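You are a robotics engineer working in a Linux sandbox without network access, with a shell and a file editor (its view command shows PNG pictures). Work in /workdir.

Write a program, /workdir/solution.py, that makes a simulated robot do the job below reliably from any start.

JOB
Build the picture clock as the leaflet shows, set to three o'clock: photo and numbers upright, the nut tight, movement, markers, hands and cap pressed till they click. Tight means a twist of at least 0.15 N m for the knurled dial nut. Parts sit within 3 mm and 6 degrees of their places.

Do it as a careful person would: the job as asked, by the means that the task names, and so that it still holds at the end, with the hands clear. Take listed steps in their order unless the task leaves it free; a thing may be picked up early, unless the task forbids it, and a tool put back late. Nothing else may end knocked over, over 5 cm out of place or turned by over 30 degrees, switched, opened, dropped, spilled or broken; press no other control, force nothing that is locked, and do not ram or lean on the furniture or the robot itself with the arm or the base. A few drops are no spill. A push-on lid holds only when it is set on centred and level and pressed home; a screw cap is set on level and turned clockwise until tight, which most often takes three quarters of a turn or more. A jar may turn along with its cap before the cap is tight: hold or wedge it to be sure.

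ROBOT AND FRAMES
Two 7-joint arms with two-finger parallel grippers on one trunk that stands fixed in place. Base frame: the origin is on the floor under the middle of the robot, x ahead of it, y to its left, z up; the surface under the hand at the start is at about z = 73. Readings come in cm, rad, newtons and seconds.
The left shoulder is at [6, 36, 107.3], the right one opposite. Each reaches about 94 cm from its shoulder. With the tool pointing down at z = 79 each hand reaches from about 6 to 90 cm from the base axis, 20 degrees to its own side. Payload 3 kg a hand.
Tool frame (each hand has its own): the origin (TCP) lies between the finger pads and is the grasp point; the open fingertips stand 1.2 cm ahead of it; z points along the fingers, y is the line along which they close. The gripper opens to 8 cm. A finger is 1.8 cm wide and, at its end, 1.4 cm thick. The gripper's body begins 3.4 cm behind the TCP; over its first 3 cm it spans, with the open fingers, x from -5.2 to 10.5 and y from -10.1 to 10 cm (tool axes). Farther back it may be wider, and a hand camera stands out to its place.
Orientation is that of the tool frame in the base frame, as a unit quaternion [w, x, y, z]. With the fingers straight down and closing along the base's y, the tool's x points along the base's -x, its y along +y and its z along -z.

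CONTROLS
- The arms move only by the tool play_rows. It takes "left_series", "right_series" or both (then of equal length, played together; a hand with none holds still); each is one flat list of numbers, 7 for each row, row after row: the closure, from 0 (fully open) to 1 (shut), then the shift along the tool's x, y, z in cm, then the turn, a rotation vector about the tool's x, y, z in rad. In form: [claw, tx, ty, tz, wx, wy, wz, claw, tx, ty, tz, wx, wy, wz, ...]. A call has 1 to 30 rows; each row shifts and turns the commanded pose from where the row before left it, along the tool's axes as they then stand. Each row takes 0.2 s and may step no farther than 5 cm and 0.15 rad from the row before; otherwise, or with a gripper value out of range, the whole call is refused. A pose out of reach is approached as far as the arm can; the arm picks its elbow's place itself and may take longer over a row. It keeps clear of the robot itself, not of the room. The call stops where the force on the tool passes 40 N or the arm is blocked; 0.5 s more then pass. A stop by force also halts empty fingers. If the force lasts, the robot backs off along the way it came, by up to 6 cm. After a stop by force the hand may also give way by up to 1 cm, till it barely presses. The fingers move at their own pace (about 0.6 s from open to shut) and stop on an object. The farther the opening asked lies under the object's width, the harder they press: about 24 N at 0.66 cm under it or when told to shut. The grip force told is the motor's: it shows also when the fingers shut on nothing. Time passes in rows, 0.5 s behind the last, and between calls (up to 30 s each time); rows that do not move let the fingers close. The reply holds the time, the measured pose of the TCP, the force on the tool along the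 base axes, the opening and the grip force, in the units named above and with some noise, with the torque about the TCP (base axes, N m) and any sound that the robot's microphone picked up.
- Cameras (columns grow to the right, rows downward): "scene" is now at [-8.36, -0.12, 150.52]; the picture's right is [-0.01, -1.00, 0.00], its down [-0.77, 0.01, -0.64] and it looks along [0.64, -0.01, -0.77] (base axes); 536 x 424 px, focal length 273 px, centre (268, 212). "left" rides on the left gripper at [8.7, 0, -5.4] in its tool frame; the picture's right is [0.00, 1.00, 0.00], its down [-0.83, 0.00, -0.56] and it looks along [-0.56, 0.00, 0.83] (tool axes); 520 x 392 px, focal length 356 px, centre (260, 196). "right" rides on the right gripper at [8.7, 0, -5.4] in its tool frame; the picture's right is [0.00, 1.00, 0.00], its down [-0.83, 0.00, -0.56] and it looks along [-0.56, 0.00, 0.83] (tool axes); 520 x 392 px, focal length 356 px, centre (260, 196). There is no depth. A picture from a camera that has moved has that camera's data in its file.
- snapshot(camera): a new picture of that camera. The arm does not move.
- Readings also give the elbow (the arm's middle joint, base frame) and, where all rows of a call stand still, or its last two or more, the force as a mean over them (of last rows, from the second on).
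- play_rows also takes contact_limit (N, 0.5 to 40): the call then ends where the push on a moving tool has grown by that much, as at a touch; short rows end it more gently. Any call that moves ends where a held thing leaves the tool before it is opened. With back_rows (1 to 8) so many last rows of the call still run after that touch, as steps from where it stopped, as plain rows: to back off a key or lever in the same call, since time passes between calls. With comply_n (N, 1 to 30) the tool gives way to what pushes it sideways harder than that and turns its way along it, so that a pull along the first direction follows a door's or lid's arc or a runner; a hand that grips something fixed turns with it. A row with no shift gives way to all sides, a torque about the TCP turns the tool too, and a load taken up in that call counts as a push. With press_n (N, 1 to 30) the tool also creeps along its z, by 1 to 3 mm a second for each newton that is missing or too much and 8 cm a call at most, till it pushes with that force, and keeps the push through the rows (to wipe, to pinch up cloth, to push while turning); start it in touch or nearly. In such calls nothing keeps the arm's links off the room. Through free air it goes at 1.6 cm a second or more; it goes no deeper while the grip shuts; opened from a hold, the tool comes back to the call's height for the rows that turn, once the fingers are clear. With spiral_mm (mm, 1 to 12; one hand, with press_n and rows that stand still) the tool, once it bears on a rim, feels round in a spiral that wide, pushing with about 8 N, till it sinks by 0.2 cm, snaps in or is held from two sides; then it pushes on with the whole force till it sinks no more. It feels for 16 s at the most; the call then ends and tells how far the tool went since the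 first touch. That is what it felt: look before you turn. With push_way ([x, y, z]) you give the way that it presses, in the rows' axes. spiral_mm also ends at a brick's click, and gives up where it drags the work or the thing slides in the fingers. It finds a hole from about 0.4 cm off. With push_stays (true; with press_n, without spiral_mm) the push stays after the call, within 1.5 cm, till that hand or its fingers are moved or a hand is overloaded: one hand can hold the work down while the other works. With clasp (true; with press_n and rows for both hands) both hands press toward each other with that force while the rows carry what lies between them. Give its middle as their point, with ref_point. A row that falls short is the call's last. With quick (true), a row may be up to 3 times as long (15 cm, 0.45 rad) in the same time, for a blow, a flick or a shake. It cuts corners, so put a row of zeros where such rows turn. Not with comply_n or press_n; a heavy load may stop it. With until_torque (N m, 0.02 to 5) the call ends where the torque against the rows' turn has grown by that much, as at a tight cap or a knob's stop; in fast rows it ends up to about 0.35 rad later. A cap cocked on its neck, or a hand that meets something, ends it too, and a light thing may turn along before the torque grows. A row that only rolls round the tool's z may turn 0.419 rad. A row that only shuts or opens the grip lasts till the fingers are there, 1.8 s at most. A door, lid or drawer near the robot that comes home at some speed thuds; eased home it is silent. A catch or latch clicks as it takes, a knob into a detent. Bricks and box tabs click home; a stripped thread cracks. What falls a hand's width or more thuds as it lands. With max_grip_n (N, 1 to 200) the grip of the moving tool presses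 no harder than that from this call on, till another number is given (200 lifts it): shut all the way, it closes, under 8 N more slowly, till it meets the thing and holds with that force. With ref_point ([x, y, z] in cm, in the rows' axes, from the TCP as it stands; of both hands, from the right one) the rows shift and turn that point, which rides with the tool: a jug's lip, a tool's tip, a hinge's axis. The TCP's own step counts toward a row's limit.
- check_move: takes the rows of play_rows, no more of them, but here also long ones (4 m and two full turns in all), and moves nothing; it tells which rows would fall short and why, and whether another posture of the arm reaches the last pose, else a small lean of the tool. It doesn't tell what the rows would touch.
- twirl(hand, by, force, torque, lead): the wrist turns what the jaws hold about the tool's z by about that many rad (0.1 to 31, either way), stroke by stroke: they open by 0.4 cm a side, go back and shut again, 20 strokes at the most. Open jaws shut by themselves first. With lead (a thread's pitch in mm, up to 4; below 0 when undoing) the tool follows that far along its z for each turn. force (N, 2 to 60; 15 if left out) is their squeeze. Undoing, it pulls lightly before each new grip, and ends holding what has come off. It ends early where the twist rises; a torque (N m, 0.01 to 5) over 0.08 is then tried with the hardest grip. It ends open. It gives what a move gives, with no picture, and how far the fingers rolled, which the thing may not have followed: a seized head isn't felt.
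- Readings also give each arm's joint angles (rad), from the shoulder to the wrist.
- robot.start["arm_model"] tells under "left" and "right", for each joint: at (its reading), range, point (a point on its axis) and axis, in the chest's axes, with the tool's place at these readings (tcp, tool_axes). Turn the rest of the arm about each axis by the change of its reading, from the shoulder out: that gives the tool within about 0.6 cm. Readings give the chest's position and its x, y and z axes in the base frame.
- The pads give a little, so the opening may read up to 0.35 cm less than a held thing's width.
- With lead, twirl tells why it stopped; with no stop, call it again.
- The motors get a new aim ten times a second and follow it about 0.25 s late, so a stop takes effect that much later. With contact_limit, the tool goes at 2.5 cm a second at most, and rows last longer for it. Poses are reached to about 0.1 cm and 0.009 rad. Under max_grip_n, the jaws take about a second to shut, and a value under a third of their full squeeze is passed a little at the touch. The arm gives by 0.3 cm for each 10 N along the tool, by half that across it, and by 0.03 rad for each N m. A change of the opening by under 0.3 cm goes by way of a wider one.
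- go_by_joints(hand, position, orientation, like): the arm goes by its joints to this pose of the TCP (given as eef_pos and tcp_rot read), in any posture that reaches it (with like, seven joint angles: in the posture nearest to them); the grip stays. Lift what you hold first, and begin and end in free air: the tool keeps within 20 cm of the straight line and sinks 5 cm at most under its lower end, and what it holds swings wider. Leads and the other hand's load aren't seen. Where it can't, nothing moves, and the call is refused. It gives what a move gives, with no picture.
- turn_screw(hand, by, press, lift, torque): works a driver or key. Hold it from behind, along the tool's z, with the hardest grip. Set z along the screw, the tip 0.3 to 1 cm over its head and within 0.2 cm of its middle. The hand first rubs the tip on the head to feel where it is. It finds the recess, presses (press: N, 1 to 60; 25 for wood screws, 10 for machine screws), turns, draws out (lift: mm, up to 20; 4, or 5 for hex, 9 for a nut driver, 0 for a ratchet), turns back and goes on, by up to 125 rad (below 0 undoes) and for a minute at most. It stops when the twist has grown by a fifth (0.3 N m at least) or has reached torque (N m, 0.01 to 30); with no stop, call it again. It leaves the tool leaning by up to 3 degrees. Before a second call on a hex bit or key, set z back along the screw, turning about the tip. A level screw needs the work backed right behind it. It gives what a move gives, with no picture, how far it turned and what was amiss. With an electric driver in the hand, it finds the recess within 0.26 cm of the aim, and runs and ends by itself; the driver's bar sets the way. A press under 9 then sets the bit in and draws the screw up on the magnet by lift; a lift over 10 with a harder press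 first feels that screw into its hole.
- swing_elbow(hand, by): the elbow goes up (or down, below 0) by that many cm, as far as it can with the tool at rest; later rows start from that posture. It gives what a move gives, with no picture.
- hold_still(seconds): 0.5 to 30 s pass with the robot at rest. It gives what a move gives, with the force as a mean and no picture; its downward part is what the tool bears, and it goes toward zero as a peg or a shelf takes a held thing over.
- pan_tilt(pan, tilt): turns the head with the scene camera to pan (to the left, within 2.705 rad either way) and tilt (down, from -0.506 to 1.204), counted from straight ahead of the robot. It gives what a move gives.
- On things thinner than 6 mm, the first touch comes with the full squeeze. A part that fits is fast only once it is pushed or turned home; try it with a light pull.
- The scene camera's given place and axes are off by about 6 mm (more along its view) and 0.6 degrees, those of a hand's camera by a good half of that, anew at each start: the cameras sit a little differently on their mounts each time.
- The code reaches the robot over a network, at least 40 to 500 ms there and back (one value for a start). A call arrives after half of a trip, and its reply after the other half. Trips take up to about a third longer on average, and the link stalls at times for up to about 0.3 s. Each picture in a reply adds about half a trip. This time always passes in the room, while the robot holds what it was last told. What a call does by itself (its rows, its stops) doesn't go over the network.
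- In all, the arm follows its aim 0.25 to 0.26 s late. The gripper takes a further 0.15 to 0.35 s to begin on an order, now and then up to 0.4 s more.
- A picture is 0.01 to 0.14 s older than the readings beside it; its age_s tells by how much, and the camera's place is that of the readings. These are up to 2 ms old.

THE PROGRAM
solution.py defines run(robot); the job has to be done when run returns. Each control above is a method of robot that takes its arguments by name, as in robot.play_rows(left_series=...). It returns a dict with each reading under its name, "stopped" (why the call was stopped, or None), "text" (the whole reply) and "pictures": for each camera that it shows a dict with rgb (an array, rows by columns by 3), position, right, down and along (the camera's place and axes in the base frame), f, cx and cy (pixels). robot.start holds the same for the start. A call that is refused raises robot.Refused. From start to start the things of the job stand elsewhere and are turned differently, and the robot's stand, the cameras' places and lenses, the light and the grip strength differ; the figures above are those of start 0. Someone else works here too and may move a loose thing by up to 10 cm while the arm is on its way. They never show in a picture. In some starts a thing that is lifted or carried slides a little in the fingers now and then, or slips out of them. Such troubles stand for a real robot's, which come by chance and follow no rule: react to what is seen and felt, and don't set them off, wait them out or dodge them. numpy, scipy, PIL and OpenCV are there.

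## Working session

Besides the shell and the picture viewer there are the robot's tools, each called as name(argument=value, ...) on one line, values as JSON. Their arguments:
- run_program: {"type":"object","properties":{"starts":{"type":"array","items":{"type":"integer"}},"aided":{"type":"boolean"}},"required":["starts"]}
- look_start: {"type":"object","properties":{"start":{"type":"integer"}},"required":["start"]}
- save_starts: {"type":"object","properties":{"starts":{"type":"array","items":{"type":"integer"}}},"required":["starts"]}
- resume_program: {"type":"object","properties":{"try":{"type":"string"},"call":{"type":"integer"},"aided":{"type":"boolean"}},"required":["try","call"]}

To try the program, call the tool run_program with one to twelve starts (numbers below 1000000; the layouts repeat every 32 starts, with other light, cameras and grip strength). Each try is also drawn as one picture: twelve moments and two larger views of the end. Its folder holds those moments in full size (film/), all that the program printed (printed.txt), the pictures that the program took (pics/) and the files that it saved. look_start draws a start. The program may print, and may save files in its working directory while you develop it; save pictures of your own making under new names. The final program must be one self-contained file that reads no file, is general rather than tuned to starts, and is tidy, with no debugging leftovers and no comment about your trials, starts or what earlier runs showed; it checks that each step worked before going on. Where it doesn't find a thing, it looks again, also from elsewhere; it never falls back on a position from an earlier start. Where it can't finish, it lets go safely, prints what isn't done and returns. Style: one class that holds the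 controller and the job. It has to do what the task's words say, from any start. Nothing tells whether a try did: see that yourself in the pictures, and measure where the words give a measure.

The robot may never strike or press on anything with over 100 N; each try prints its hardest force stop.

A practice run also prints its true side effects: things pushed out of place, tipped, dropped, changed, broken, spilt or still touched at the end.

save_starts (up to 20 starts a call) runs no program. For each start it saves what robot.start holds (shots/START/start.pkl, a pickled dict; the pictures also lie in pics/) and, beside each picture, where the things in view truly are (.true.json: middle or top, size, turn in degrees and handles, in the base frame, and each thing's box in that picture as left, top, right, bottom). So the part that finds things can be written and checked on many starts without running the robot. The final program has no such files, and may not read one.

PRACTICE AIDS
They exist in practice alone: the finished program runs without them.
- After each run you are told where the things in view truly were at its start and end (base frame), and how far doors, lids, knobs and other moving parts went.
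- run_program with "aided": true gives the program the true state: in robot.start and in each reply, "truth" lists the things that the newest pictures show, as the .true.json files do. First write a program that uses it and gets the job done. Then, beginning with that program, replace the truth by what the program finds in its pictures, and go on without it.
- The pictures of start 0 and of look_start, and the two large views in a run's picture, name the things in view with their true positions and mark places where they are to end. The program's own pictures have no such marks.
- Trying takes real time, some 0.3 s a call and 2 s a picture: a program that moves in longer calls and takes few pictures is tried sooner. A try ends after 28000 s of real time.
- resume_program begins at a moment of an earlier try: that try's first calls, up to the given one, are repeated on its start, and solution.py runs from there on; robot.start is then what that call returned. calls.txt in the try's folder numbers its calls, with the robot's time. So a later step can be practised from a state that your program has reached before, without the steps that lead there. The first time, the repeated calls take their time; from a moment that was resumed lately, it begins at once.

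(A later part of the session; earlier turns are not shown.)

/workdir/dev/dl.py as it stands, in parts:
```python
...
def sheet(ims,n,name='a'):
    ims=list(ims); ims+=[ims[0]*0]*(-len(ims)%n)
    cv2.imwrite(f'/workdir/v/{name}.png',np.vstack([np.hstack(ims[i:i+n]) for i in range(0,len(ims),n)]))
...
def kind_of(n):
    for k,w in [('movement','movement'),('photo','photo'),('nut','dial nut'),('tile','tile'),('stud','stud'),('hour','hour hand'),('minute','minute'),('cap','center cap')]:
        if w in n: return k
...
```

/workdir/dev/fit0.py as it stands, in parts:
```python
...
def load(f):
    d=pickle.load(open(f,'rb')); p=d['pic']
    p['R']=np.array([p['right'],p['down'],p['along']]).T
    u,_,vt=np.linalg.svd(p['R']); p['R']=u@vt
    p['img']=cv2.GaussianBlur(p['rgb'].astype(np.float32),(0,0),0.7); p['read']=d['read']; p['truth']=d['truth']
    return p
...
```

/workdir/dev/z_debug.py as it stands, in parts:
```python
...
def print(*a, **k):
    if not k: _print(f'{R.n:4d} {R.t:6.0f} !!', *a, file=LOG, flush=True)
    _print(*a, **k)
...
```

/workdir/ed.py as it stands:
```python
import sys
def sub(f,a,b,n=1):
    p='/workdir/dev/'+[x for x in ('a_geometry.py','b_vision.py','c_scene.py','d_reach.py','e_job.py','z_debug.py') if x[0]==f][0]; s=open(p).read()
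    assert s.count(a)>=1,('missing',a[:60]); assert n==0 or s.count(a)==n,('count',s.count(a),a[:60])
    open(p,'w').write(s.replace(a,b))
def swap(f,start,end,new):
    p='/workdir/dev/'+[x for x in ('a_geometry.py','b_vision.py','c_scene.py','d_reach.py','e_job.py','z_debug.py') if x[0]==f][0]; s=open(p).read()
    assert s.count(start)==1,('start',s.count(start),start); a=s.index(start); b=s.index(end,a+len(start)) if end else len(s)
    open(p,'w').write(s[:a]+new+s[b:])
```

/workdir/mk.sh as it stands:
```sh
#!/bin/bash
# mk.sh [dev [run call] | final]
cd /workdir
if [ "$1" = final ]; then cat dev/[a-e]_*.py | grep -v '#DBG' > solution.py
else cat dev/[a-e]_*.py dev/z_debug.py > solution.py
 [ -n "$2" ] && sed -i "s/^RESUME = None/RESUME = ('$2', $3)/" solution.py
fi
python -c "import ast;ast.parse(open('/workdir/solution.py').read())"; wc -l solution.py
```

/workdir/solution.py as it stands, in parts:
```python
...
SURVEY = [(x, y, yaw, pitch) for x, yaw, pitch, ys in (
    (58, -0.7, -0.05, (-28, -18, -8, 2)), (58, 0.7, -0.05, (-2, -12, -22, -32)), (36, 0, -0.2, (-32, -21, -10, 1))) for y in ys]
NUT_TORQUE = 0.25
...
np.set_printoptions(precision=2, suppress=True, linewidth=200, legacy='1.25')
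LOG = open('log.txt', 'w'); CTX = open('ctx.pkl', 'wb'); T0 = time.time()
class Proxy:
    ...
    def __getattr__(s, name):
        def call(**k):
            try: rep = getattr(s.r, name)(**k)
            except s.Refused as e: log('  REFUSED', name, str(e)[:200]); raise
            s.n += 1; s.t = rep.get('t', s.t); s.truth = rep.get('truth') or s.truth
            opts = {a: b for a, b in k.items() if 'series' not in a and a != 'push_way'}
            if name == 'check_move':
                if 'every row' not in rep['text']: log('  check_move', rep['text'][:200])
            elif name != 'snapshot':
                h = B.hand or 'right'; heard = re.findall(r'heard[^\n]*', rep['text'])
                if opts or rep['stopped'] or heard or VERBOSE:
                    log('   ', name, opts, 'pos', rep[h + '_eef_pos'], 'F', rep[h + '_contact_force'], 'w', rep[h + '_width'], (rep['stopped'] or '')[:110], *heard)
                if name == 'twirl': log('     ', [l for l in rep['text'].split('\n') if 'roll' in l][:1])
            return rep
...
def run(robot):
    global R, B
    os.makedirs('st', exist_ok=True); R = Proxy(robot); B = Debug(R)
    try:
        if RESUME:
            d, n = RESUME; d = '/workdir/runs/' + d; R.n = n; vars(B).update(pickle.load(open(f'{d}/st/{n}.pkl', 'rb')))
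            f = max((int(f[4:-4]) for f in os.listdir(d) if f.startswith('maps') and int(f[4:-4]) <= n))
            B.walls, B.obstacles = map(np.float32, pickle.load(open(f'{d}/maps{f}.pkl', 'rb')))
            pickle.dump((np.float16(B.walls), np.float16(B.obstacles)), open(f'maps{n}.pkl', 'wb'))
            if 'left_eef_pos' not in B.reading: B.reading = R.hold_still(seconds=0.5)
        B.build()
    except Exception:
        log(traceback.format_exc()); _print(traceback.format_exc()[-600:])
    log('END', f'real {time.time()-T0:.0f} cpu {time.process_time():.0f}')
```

```bash
cd /workdir; sed -n 270,520p dev/e_job.py; cat dev/dl.py
```

```text
            return 3 - part.merit if KINDS[part.kind].paint == KINDS[step.kind].paint and not part.inspected else np.inf

        near = [part for part in self.loose if doubt(part) < np.inf]
        return sorted(near, key=lambda part: (doubt(part), -part.layings, part.pose[1, 3]))

    def moves(self, part, step):
        """Ways to bring the part to its seat, or else nearer to that by putting it down afresh; the best first."""
        how, heights = HANDLING[part.kind], self.heights(part)
        room, spots, seat = widened(heights), open_spots(heights), self.case @ step.seat
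        seats = [seat @ yawed((0, 0, 0), turn) for turn in turns(24 if part.kind in ROUND else 1)]
        ready = part.kind == step.kind and part.number == step.number and upright(part)
        afresh = min((cost for hand in SIDES for _, cost in pickups(Bag(kind=step.kind, pose=seat), hand, how.width + 1, room)), default=9)
        moves = []
        for opening, tight in ((how.width + 1.2, 0), (how.width + 0.5, 1.5)):
            for hand in SIDES:
                holds = sorted(pickups(part, hand, opening, room), key=lambda pickup: pickup[1])
                direct = [(hold, end, cost + tight) for hold, cost in holds for end in seats if ready]
                aside = [(hold, end, cost + tight + more + afresh + 1.2 + 2 * part.layings * ready)
                         for hold, cost in holds[:8 if ready else None] for end, more in layings(part, hold, spots, heading(seat))]
                for options, final in ((direct, True), (aside, False)):
                    moves += [Bag(final=final, **vars(move)) for move in cheapest_moves(hand, options, how.width + 0.8, room, opening)]
            if moves:
                break
        return sorted(moves, key=lambda move: move.cost)

    def choose(self, step):
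        """The part to take and the move for it. Looks again, nearby and then all over, while there is none."""
        surveyed = False
        while True:
            parts = self.candidates(step)
            if self.leads:
                self.search(self.leads.pop(0))
                if any(part.kind == step.kind and not any(part is old for old in parts) for part in self.loose):
                    self.leads = []
                continue
            for part in parts:
                for move in self.moves(part, step)[:30:3]:
                    grasp, end = part.pose @ move.hold, move.end @ move.hold
                    if self.within_reach(move.hand, [raised(grasp, 7), grasp, raised(grasp, 7), raised(end, 6), end]):
                        return part, move
            if surveyed:
                raise LookupError("its part is not to be found within reach")
            self.survey()
            surveyed = True

    # -------- handling a part

    def inspect(self, part, move):
        """Comes down over the part and looks at it twice. True if it is what it seemed and lies as it did."""
        before, number, views, blockers = part.pose, part.number, [], self.solids(part)
        self.travel(raised(part.pose @ move.hold, 7), move.opening)
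        for height in (7, 2.6):
            reached = not views or self.creep(raised(part.pose @ move.hold, height), 5, 0.5)
            views.append(self.look())
            part.pose = track(views, part, blockers)
            part.merit = merit(views[-1:], part.kind, part.pose, blockers)
            if part.merit < 0.28 or not reached:
                self.forget(part)
                self.leads.append(hub_of(part))
                raise RuntimeError("the part is not where it was")
        spot = spot_at(hub_of(part), KINDS[part.kind].paint, part.width, relief(self.boards()), self.sockets())
        other = identify(views, self.kinds_left(), spot, blockers) if part.kind not in ("movement", "photo") else None
        same = (not other or other.merit < merit(views, part.kind, part.pose, blockers) + 0.02 or other.kind == part.kind
                and abs(lean(other.pose) - lean(part.pose)) < 0.2 and abs(other.pose[2, 3] - part.pose[2, 3]) < 0.3)
        if not same:
            part.kind, part.pose, part.merit, part.number = other.kind, other.pose, other.merit, None
        read_face(views, part, blockers)
        part.inspected = True
        return same and part.number == number and np.linalg.norm(turn_between(before, part.pose)) < 0.3

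    def pick(self, part, move):
        goal, how = part.pose @ move.hold, HANDLING[part.kind]
        self.settle(raised(goal, 2.6))
        self.creep(goal, 4, 0.3)
        if self.tool()[2, 3] - goal[2, 3] < 0.25:
            self.settle(goal)
            self.grip(0)
        self.forget(part)
        if not -0.4 < self.width() - how.width < 0.25:
            self.leads.append(hub_of(part))
            if self.width() > 0.3:
                self.grip(move.opening)
            raise RuntimeError("the fingers did not get the part")
        pose = inverse(self.tool()) @ part.pose
        self.held = Bag(part=part, pose=shifted(pose, (0, -carry(pose, np.mean(how.band) * UP)[1], 0)))
        self.rise(2.5)

    def holding_at(self, pose):
        """The tool pose that puts the held part at this pose."""
        return pose @ inverse(self.held.pose)

    def release(self):
        width, self.held = self.width(), None
        self.grip(width + 0.9)

    def lay(self, end):
        """Puts the held part down on the table in that pose."""
        part = self.held.part
        self.travel(self.holding_at(raised(end, 2.5)))
        self.check_hold(self.look())
        goal = self.holding_at(end)
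        if effort(self.hand, raised(goal, 0.3), self.width(), self.room())[0] == np.inf:
            goal = shifted(self.tool(), (0, 0, goal[2, 3] - self.tool()[2, 3]))
        self.settle(raised(goal, 1.0))
        if not self.creep(raised(goal, -0.4), 2, 0.15):
            self.move([raised(self.tool(), max(0, GIVE * (self.reading[f"{self.hand}_contact_force"][2] - 1)))])
        part.pose, part.layings = self.tool() @ self.held.pose, part.layings + 1
        self.release()
        self.rise(5)
        if lean(part.pose) < 0.25:
            part.pose = resting(part.kind, 0, heading(part.pose), hub_of(part), TABLE)
            self.loose.append(part)
        else:
            self.leads.append(hub_of(part))

    def press(self, force):
        """Pushes straight down, feeling round for the hole."""
        tool = self.tool()
        self.play([tool] * 4, press_n=force, spiral_mm=3, push_way=[float(value) for value in -tool[2, :3]])

    def push_home(self, step):
        """Lowers the held part into its seat. True once it has clicked or, if it has no catch, is down."""
        def above_seat():
            return (self.tool() @ self.held.pose)[2, 3] - (self.case @ step.seat)[2, 3]

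        clicks, force = self.clicks, HANDLING[step.kind].force
        for _ in range(4):
            before = above_seat()
            self.creep(raised(self.tool(), -before - 0.4), 3)
            if above_seat() < {"nut": 0.75, "photo": 0.3}.get(step.kind, -1):
                return True
            if self.clicks <= clicks and above_seat() < 0.35:
                self.creep(raised(self.tool(), -0.3 - GIVE * force), force, 0.08)
            if self.clicks <= clicks:
                self.press(force)
            if self.clicks > clicks:
                return True
            if above_seat() > max(before - 0.1, 0.3):
                break
        return False

    def insert(self, step, end):
        """Takes the held part to its seat and presses it home."""
        entry, seat = HANDLING[step.kind].entry, inverse(self.case) @ end
        self.travel(self.holding_at(raised(end, entry + 4)))
        for play in (0.3, 0.1, 0.1, 0.1):
            view = self.look()
            self.check_hold(view)
            self.check_case(view, play)
            goal = self.holding_at(self.case @ seat)
            if effort(self.hand, raised(goal, 0.05), self.width(), self.room(), True)[0] == np.inf:
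                raise RuntimeError("the part has shifted too far in the fingers")
            self.settle(raised(goal, entry + 0.7))
            if play < 0.3:
                if self.push_home(step):
                    return self.release()
                self.rise(goal[2, 3] + entry + 0.7 - self.tool()[2, 3])
        raise RuntimeError("the part would not go into its seat")

    def tighten(self, step):
        """Turns the nut down its thread till it is tight."""
        axis = (self.case @ step.seat)[:3, 3] + 1.45 * UP
        room, yaws = self.room(), turns(24)
        costs = effort(self.hand, [tool_pose(axis + 0.7 * UP, yaw) for yaw in yaws], 3.6, room)
        yaw = yaws[np.argmin(sum(np.roll(np.minimum(costs, 50), k) for k in range(-5, 6)))]
        for _ in range(6):
            self.grip(3.6)
            self.settle(tool_pose(axis, yaw))
            self.note(self.robot.twirl(hand=self.hand, by=15, force=25, torque=NUT_TORQUE, lead=0.2))
            self.closure[self.hand] = 1 - 3.6 / 8
            if "torque" in (self.reading["stopped"] or ""):
                return
        raise RuntimeError("the nut would not tighten")

    def verify(self, step):
        """Looks whether the part sits in its seat."""
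        self.rise(6)
        view = self.look()
        self.fitted.append(step)
        self.check_case(view, 0.15)
        self.fitted.pop()
        seat, model, blockers = self.case @ step.seat, SHAPES[step.kind], self.boards()[:1] + self.built()
        pose = refine([view], model, seat, (0.03, 0.03, 0.3, 0.01, 0.01, 0.2), (0.25, 0.15, 0.1, 0.05), blockers, seat)
        log('  verify', dp(seat, pose), round(agreement([view], model, pose, blockers), 2), true_near(carry(seat, model.middle)))  #DBG
        if agreement([view], model, pose, blockers) < 0.25 or abs(pose[2, 3] - seat[2, 3]) > 0.25 or abs(turn_between(seat, pose)[2]) > 0.08:
            self.leads.append(seat[:3, 3])
            raise RuntimeError("the part does not sit right")

    # -------- the job

    def attempt(self, step):
        """One go at the step: it ends with the part fitted, or better placed or better known for the next go."""
        part, move = self.choose(step)
        if not self.inspect(part, move) or part.kind != step.kind or part.number not in (None, step.number):
            return self.rise(4)
        self.pick(part, move)
        if not move.final:
            return self.lay(move.end)
        self.insert(step, move.end)
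        if step.kind == "nut":
            self.tighten(step)
        self.verify(step)
        self.fitted.append(step)

    def free_hand(self):
        """Lifts the hand clear and puts down what it holds."""
        self.rise(max(1.0, TABLE + 11 - self.tool()[2, 3]))
        if self.held:
            part, hold, heights = self.held.part, inverse(self.held.pose), self.heights()
            part.pose = self.tool() @ self.held.pose
            options = [(hold, end, cost) for end, cost in layings(part, hold, open_spots(heights), heading(part.pose))]
            moves = cheapest_moves(self.hand, options, self.width() + 0.8, widened(heights), 0)
            self.lay(moves[0].end if moves else shifted(part.pose, np.r_[open_spots(heights)[0][0], TABLE + 2] - hub_of(part)))

    def persist(self, action, done, tries):
        """Repeats the action till done() holds, freeing the hand after each setback."""
        trouble = False
        for _ in range(tries):
            try:
                if trouble:
                    self.free_hand()
                    trouble = False
                action()
            except (RuntimeError, self.robot.Refused) as error:
                trouble = True
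                print("Setback:", error)
            if done():
                return
        raise LookupError("it failed too often")

    def build(self):
        try:
            self.persist(self.survey, lambda: self.obstacles is not None, 3)
            for count, step in enumerate(self.steps):
                self.persist(lambda: self.attempt(step), lambda: len(self.fitted) > count, 14)
            print("The clock is built and set to three o'clock.")
        except LookupError as error:
            left = [step.name for step in self.steps[len(self.fitted):]] or ["the whole clock"]
            print(f"Gave up on {left[0]}: {error}. Not done: {', '.join(left)}.")
        if self.obstacles is not None:
            self.free_hand()
            self.use(None)


def run(robot):
    ClockBuilder(robot).build()
import os; os.environ['OMP_NUM_THREADS']='1'; os.environ['OPENBLAS_NUM_THREADS']='1'
import glob,pickle,json,time,sys
for f in sorted(glob.glob('/workdir/dev/[a-e]_*.py')): exec(compile(open(f).read(),f,'exec'))
cv2.setNumThreads(1)
log=dp=true_near=pp=tp=pt=lambda *a: ""
np.set_printoptions(precision=3,suppress=True,linewidth=170)
STARTS=[32,33,35,41,42,43,49,54,56,58,59,61]
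def survey(s):
    S=pickle.load(open(sorted(glob.glob(f'/workdir/runs/*_start{s}/survey.pkl'))[-1],'rb'))
    cams={h:Bag(fault=np.eye(4),wood=wood_hue([v['pic'] for v in S if v['hand']==h])) for h in ('left','right')}
    V=[make_view(v['pic'],v['hand'],v['read'][v['hand']+'_width'],cams[v['hand']]) for v in S]
    T={}
    for v in S:
        for t in v['truth'] or []: T[(t['name'],tuple(t['centre']))]=t
    return V,list(T.values()),cams
def old(f,hand,cam,width=8.0): return make_view(pickle.load(open(f,'rb'))['pic'],hand,width,cam)
def show(view,items,k=2,box=None,gamma=.8):
    im=cv2.resize(view.rgb[...,::-1],None,fx=k,fy=k,interpolation=cv2.INTER_CUBIC); im=np.uint8(255*(im/255.)**gamma); mid=None
    for m,p in items:
        e=trace(view,SHAPES[m] if isinstance(m,str) else m,p)
        for u,v in e.pixels: cv2.circle(im,(int(round((u+.5)*k-.5)),int(round((v+.5)*k-.5))),1 if k>2.5 else 0,(0,0,255),-1)
        if mid is None: mid=project(view,carry(p,(SHAPES[m] if isinstance(m,str) else m).middle))*k
    if box: im=cv2.getRectSubPix(im,(box,box),(float(mid[0]),float(mid[1])))
    return im
def sheet(ims,n,name='a'):
    ims=list(ims); ims+=[ims[0]*0]*(-len(ims)%n)
    cv2.imwrite(f'/workdir/v/{name}.png',np.vstack([np.hstack(ims[i:i+n]) for i in range(0,len(ims),n)]))
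def heat(a,lo,hi): return cv2.applyColorMap(np.uint8(255*ramp(a,lo,hi))[::-1,::-1],cv2.COLORMAP_JET)
def boards(s):
    V,T,cams=survey(s); f=f'/workdir/v/b{s}.pkl'
    if os.path.exists(f):
        case,rack,faults=pickle.load(open(f,'rb'))
        for h in cams: cams[h].fault=faults[h]
        for v in V: aim_view(v,faults[v.hand])
    else:
        case=find_board(V,list(TILE_HOLES.values())+STUD_HOLES,CASE_TOP,QUARTER)
        rack=find_board(V,RACK_ROUND_HOLES+RACK_SQUARE_HOLES,RACK_TOP,np.pi)
        case,rack=calibrate(V,[(SHAPES['case face'],case),(SHAPES['rack'],rack)],cams)
        case=upright_case(V,case)
        rack=max((rack,rack@yawed((0,0,0),np.pi)),key=lambda p:agreement(V,SHAPES['rack'],p))
        pickle.dump((case,rack,{h:cams[h].fault for h in cams}),open(f,'wb'))
    return V,T,cams,case,rack

def kind_of(n):
    for k,w in [('movement','movement'),('photo','photo'),('nut','dial nut'),('tile','tile'),('stud','stud'),('hour','hour hand'),('minute','minute'),('cap','center cap')]:
        if w in n: return k
def centre(p): return carry(p.pose,SHAPES[p.kind].middle)
def socks(case,rack): return np.vstack([carry(P,np.c_[H,np.zeros(len(H))])[:,:2] for P,H in [(case,list(TILE_HOLES.values())+STUD_HOLES),(rack,RACK_ROUND_HOLES+RACK_SQUARE_HOLES)]])
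def judge(P,T):
    used=set(); good=[]; errs=[]
    for t in T:
        k=kind_of(t['name'])
        if not k: continue
        d=[np.hypot(*(centre(p)[:2]-t['centre'][:2])) for p in P]; i=int(np.argmin(d)); p=P[i]
        if d[i]>(3 if k in('hour','minute','movement') else 1.2): print('   MISS',k,t['centre'],t.get('tilt')); continue
        used.add(i); per={'tile':90,'photo':90}.get(k,360); dy=0 if k in('stud','nut','cap') or t['tilt']>5 else wrap(np.degrees(heading(p.pose))-t['yaw'],per)
        if p.kind!=k or abs(np.degrees(lean(p.pose))-t['tilt'])>8 or d[i]>.25 or abs(dy)>4: print('   BAD',k,t['centre'],t['tilt'],'->',p.kind,round(np.degrees(lean(p.pose))),round(d[i],2),round(dy),round(p.merit,2),p.views,getattr(p,'rivals',''))
        else: good.append(p.merit); errs.append(d[i])
    print('   extra',[(p.kind,round(np.degrees(lean(p.pose))),*map(round,centre(p)[:2]),round(float(p.merit),2)) for i,p in enumerate(P) if i not in used])
    print('   good',len(good),np.sort(good)[:4].round(2),'err',np.max(errs).round(2))
from PIL import Image
def contexts(run):
    f=open(glob.glob(f'/workdir/runs/{run}*/ctx.pkl')[0],'rb'); out=[]
    while True:
        try: out.append(pickle.load(f))
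        except EOFError: return out
def view_of(run,c,off=0):
    d=glob.glob(f'/workdir/runs/{run}*')[0]; fs=sorted(glob.glob(f"{d}/pics/*_{c['hand']}.json"),key=lambda f:int(f.split('/')[-1].split('_')[0]))
    f=min(fs,key=lambda f:100*np.abs(np.array(json.load(open(f))['position'])-c['told'][:3,3]).max()+1e-3*abs(int(f.split('/')[-1].split('_')[0])-c['n']))[:-5]
    pic=json.load(open(f+'.json')); pic['rgb']=np.array(Image.open(f+'.png').convert('RGB'))
    T=c['told']; assert np.abs(T[:3,3]-pic['position']).max()<.05
    pic.update(position=T[:3,3],right=T[:3,0],down=T[:3,1],along=T[:3,2])
    return make_view(pic,c['hand'],c['width'],c['state']['cameras'][c['hand']])
def builder(c):
    b=ClockBuilder(Bag(start={})); vars(b).update(c['state']); return b
def label(im,t): cv2.putText(im,str(t),(3,14),0,.5,(0,255,0),1); return im
def scan_of(run,n=24):
    d=glob.glob(f'/workdir/runs/{run}*')[0]; P=[]
    for f in [f for f in sorted(glob.glob(d+'/pics/*.json'),key=lambda f:int(f.split('/')[-1].split('_')[0])) if '/000_' not in f and 'true' not in f][:n]:
        pic=json.load(open(f)); pic['rgb']=np.array(Image.open(f[:-5]+'.png').convert('RGB')); P.append(('left' if 'left' in f else 'right',pic))
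    cams={h:Bag(fault=np.eye(4),wood=wood_hue([p for k,p in P[:24] if k==h])) for h in SIDES}
    return [make_view(p,h,8,cams[h]) for h,p in P],cams
def scanned(run,n=24):
    V,cams=scan_of(run,n); b=ClockBuilder(Bag(start={})); b.cameras=cams; f=f'/workdir/v/sc{run}.pkl'
    if os.path.exists(f):
        b.case,b.rack,b.cameras=pickle.load(open(f,'rb')); b.steps=leaflet_steps(b.case)
        for v in V: aim_view(v,b.cameras[v.hand].fault)
    else:
        b.find_boards(V[:24]); pickle.dump((b.case,b.rack,b.cameras),open(f,'wb'))
        for v in V: aim_view(v,b.cameras[v.hand].fault)
    return V,b
```

```bash
cd /workdir; ls runs | tail -20; ls shots | tr '\n' ' '; cat dev/q15.py; cat > dev/q17.py <<'E'
exec(open('/workdir/dev/dl.py').read())
ims=[]
for r in ['019_start38','019_start39','019_start32','019_start37']:
    d=glob.glob(f'/workdir/runs/*start{r.split("start")[1]}')[-1]
    print(d); ims.append(cv2.imread(sorted(glob.glob(d+'/pics/000_scene.png'))[0]))
sheet(ims,2)
E
python dev/q17.py
```

```text
016_start33
016_start35
016_start41
016_start42
016_start43
016_start49
016_start54
016_start56
016_start58
016_start59
016_start61
017_start9
018_start32
018_start34
019_start32
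019_start34
019_start36
019_start37
019_start38
019_start39
0 1 10 11 12 13 14 15 16 17 18 19 2 20 21 22 23 24 25 26 27 28 29 3 30 31 4 5 6 7 8 9 exec(open('/workdir/dev/dl.py').read())
ims=[]
for s in (34,37,38,39):
    V,b=scanned(f'019_start{s}')
    W=find_walls(V,b.boards()); m,c=votes(V,[v.rgb for v in V],0.1,b.boards())
    g=votes(V,[np.uint8(255 * ramp(-(hues(view.rgb) - view.wood).sum(2), 0.08, 0.2)) for view in V],.1,b.boards())[0][...,0]
    p=votes(V,[v.paint for v in V],.1,b.boards())[0][...,0]
    k=np.s_[:,-330:]
    ims+=[np.uint8(255*m[::-1,::-1,::-1]**.7)[k],heat(W,0,45)[k],heat(g,0,1)[k],heat(p,0,1)[k],heat(c,0,6)[k]]
sheet(ims,5)
/workdir/runs/019_start38
/workdir/runs/019_start39
/workdir/runs/019_start32
/workdir/runs/019_start37
```

View /workdir/v/a.png

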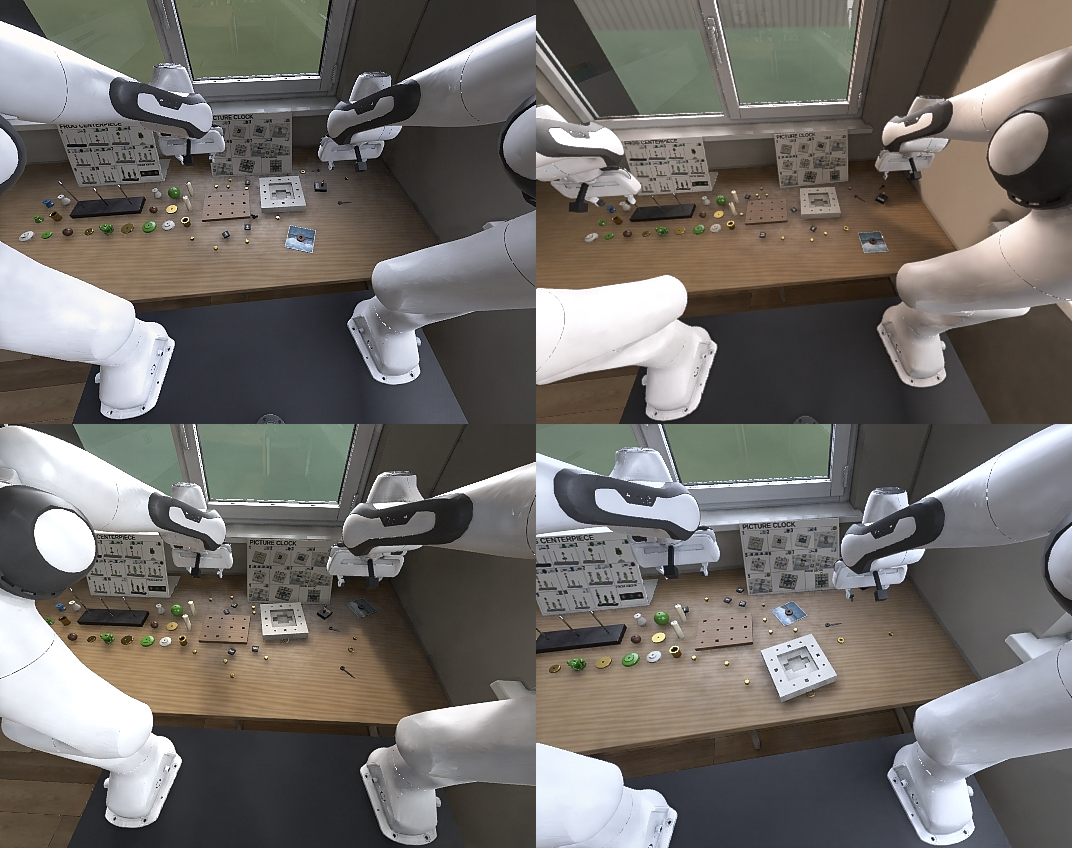

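```bash
cd /workdir; cat > dev/q18.py <<'E'
exec(open('/workdir/dev/dl.py').read())
for s in range(32):
    T={}
    for f in glob.glob(f'/workdir/shots/{s}/pics/*.true.json'):
        j=json.load(open(f)); j=j if isinstance(j,list) else j.get('things',j)
        for t in j: T[(t['name'],tuple(t['centre']))]=t
    T=list(T.values()); r=[t for t in T if 'rack' in t['name']]
    if s==0: print(set(t['name'] for t in T))
    if not r: print(s,'no rack'); continue
    r=r[0]; P=[t for t in T if kind_of(t['name'])]; P.sort(key=lambda t:t['centre'][1])
    print(s,'rack',r['centre'][:2],r['yaw'],'wall',round(r['centre'][1]-86),len(P),[(kind_of(t['name']),t['centre'][0],round(t['centre'][1]-r['centre'][1]+86,1)) for t in P[:2]])
E
python dev/q18.py
```

```text
{'square clock case', 'short hour hand', 'lake photo dial', 'round hour stud', 'number six tile', 'domed center cap', 'number three tile', 'clock movement', 'knurled dial nut', 'long minute hand', 'number twelve tile', 'short candle', 'number nine tile'}
0 no rack
1 no rack
2 no rack
3 rack [66.0, 7.5] -90.0 wall -78 13 [('photo', 83.6, 25.5), ('hour', 68.6, 32.3)]
4 no rack
5 no rack
6 no rack
7 no rack
8 no rack
9 no rack
10 no rack
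11 no rack
12 no rack
13 no rack
14 rack [61.0, 12.5] -90.0 wall -74 14 [('movement', 73.9, 19.2), ('photo', 61.0, 23.9)]
15 no rack
16 no rack
17 no rack
18 no rack
19 no rack
20 no rack
21 no rack
22 rack [58.0, 21.7] -87.0 wall -64 14 [('minute', 65.6, 22.4), ('nut', 56.3, 26.8)]
23 no rack
24 no rack
25 no rack
26 no rack
27 no rack
28 no rack
29 rack [61.0, 22.5] -90.0 wall -64 14 [('movement', 57.1, 15.3), ('cap', 76.9, 25.8)]
30 rack [66.0, 17.5] -90.0 wall -68 14 [('hour', 84.8, 18.3), ('movement', 59.9, 24.6)]
31 no rack
```

```bash
cd /workdir; cat > dev/q18.py <<'E'
exec(open('/workdir/dev/dl.py').read())
for s in range(32):
    T={}
    for f in glob.glob(f'/workdir/shots/{s}/pics/*.true.json'):
        j=json.load(open(f)); j=j if isinstance(j,list) else j.get('things',j)
        for t in j: T[(t['name'],tuple(t['centre']))]=t
    T=list(T.values()); r=[t for t in T if 'rack' in t['name'] or 'candle' in t['name']]
    P=[t for t in T if kind_of(t['name'])]; P.sort(key=lambda t:t['centre'][1])
    print(s,[(t['name'][:9],t['centre'][:2],t['yaw']) for t in r],[(kind_of(t['name']),t['centre'][:2]) for t in P[:2]])
E
python dev/q18.py; ls shots/3 shots/3/pics
```

```text
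0 [('short can', [61.0, 39.5], -90.0)] [('photo', [79.2, -43.1]), ('cap', [58.4, -35.9])]
1 [] [('hour', [73.1, -55.9]), ('movement', [61.6, -44.7])]
2 [] [('movement', [88.1, -40.5]), ('minute', [62.5, -36.7])]
3 [('short can', [66.0, 24.5], -90.0), ('marker ra', [66.0, 7.5], -90.0)] [('photo', [83.6, -53.0]), ('hour', [68.6, -46.2])]
4 [] [('movement', [46.1, -45.9]), ('hour', [64.6, -44.4])]
5 [] [('cap', [54.7, -46.8]), ('movement', [85.8, -45.5])]
6 [] [('cap', [73.9, -49.0]), ('minute', [57.8, -43.0])]
7 [] [('hour', [79.2, -55.0]), ('movement', [69.2, -51.4])]
8 [] [('nut', [66.4, -39.6]), ('movement', [86.4, -36.9])]
9 [] [('photo', [71.6, -54.8]), ('movement', [59.0, -49.8])]
10 [] [('hour', [72.5, -33.1]), ('minute', [61.5, -28.2])]
11 [] [('photo', [51.1, -63.8]), ('movement', [73.8, -58.1])]
12 [] [('movement', [59.5, -48.5]), ('photo', [57.2, -35.2])]
13 [] [('movement', [73.7, -56.1]), ('hour', [59.5, -53.2])]
14 [('marker ra', [61.0, 12.5], -90.0)] [('movement', [73.9, -54.3]), ('photo', [61.0, -49.6])]
15 [] [('movement', [73.6, -59.7]), ('minute', [83.6, -53.2])]
16 [] [('photo', [74.8, -58.3]), ('movement', [60.0, -50.3])]
17 [] [('movement', [35.2, -31.3]), ('hour', [91.7, -27.7])]
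18 [] [('movement', [57.1, -61.4]), ('minute', [75.6, -55.1])]
19 [] [('nut', [63.0, -49.2]), ('cap', [63.8, -42.9])]
20 [('short can', [66.0, 29.5], -90.0)] [('movement', [58.7, -51.3]), ('nut', [76.2, -45.2])]
21 [] [('photo', [79.7, -54.4]), ('movement', [67.6, -37.5])]
22 [('marker ra', [58.0, 21.7], -87.0)] [('minute', [65.6, -41.9]), ('nut', [56.3, -37.5])]
23 [] [('hour', [64.8, -52.5]), ('movement', [72.8, -49.6])]
24 [] [('hour', [75.7, -37.4]), ('nut', [69.0, -30.7])]
25 [('short can', [66.0, 24.5], -90.0)] [('minute', [72.1, -59.6]), ('movement', [49.8, -49.6])]
26 [] [('nut', [66.1, -61.0]), ('hour', [74.1, -54.8])]
27 [] [('movement', [67.6, -35.5]), ('minute', [38.4, -33.2])]
28 [] [('hour', [71.4, -67.1]), ('movement', [51.5, -60.0])]
29 [('marker ra', [61.0, 22.5], -90.0)] [('movement', [57.1, -48.2]), ('cap', [76.9, -37.7])]
30 [('marker ra', [66.0, 17.5], -90.0)] [('hour', [84.8, -50.2]), ('movement', [59.9, -43.9])]
31 [] [('nut', [65.5, -45.0]), ('hour', [56.6, -41.8])]
shots/3:
pics
start.pkl

shots/3/pics:
000_left.json
000_left.png
000_left.true.json
000_right.json
000_right.png
000_right.true.json
000_scene.json
000_scene.png
000_scene.true.json
```

```bash
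cd /workdir; python - <<'E'
from ed import *
sub('e','''    (58, -0.7, -0.05, (-28, -18, -8, 2)), (58, 0.7, -0.05, (-2, -12, -22, -32)), (36, 0, -0.2, (-32, -21, -10, 1))) for y in ys]''',
'''    (66, -1.5, 0, (-29,)), (48, -1.5, 0, (-29,)), (58, -0.7, -0.05, (-28, -18, -8, 2)),
    (58, 0.7, -0.05, (-2, -12, -22, -32)), (36, 0, -0.2, (-32, -21, -10, 1))) for y in ys]''')
sub('z',"s.truth = rep.get('truth') or s.truth\n","s.truth = rep.get('truth') or s.truth\n            if rep.get('truth'): pickle.dump((s.n, rep['truth']), TRUTH); TRUTH.flush()\n")
sub('z',"T0 = time.time()","T0 = time.time(); TRUTH = open('truth.pkl', 'wb')")
E
./mk.sh dev; sed -i 's/^        B.build()/        B.scan()/' solution.py; tail -8 solution.py
```

```text
1579 solution.py
            f = max((int(f[4:-4]) for f in os.listdir(d) if f.startswith('maps') and int(f[4:-4]) <= n))
            B.walls, B.obstacles = map(np.float32, pickle.load(open(f'{d}/maps{f}.pkl', 'rb')))
            pickle.dump((np.float16(B.walls), np.float16(B.obstacles)), open(f'maps{n}.pkl', 'wb'))
            if 'left_eef_pos' not in B.reading: B.reading = R.hold_still(seconds=0.5)
        B.scan()
    except Exception:
        log(traceback.format_exc()); _print(traceback.format_exc()[-600:])
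    log('END', f'real {time.time()-T0:.0f} cpu {time.process_time():.0f}')
```

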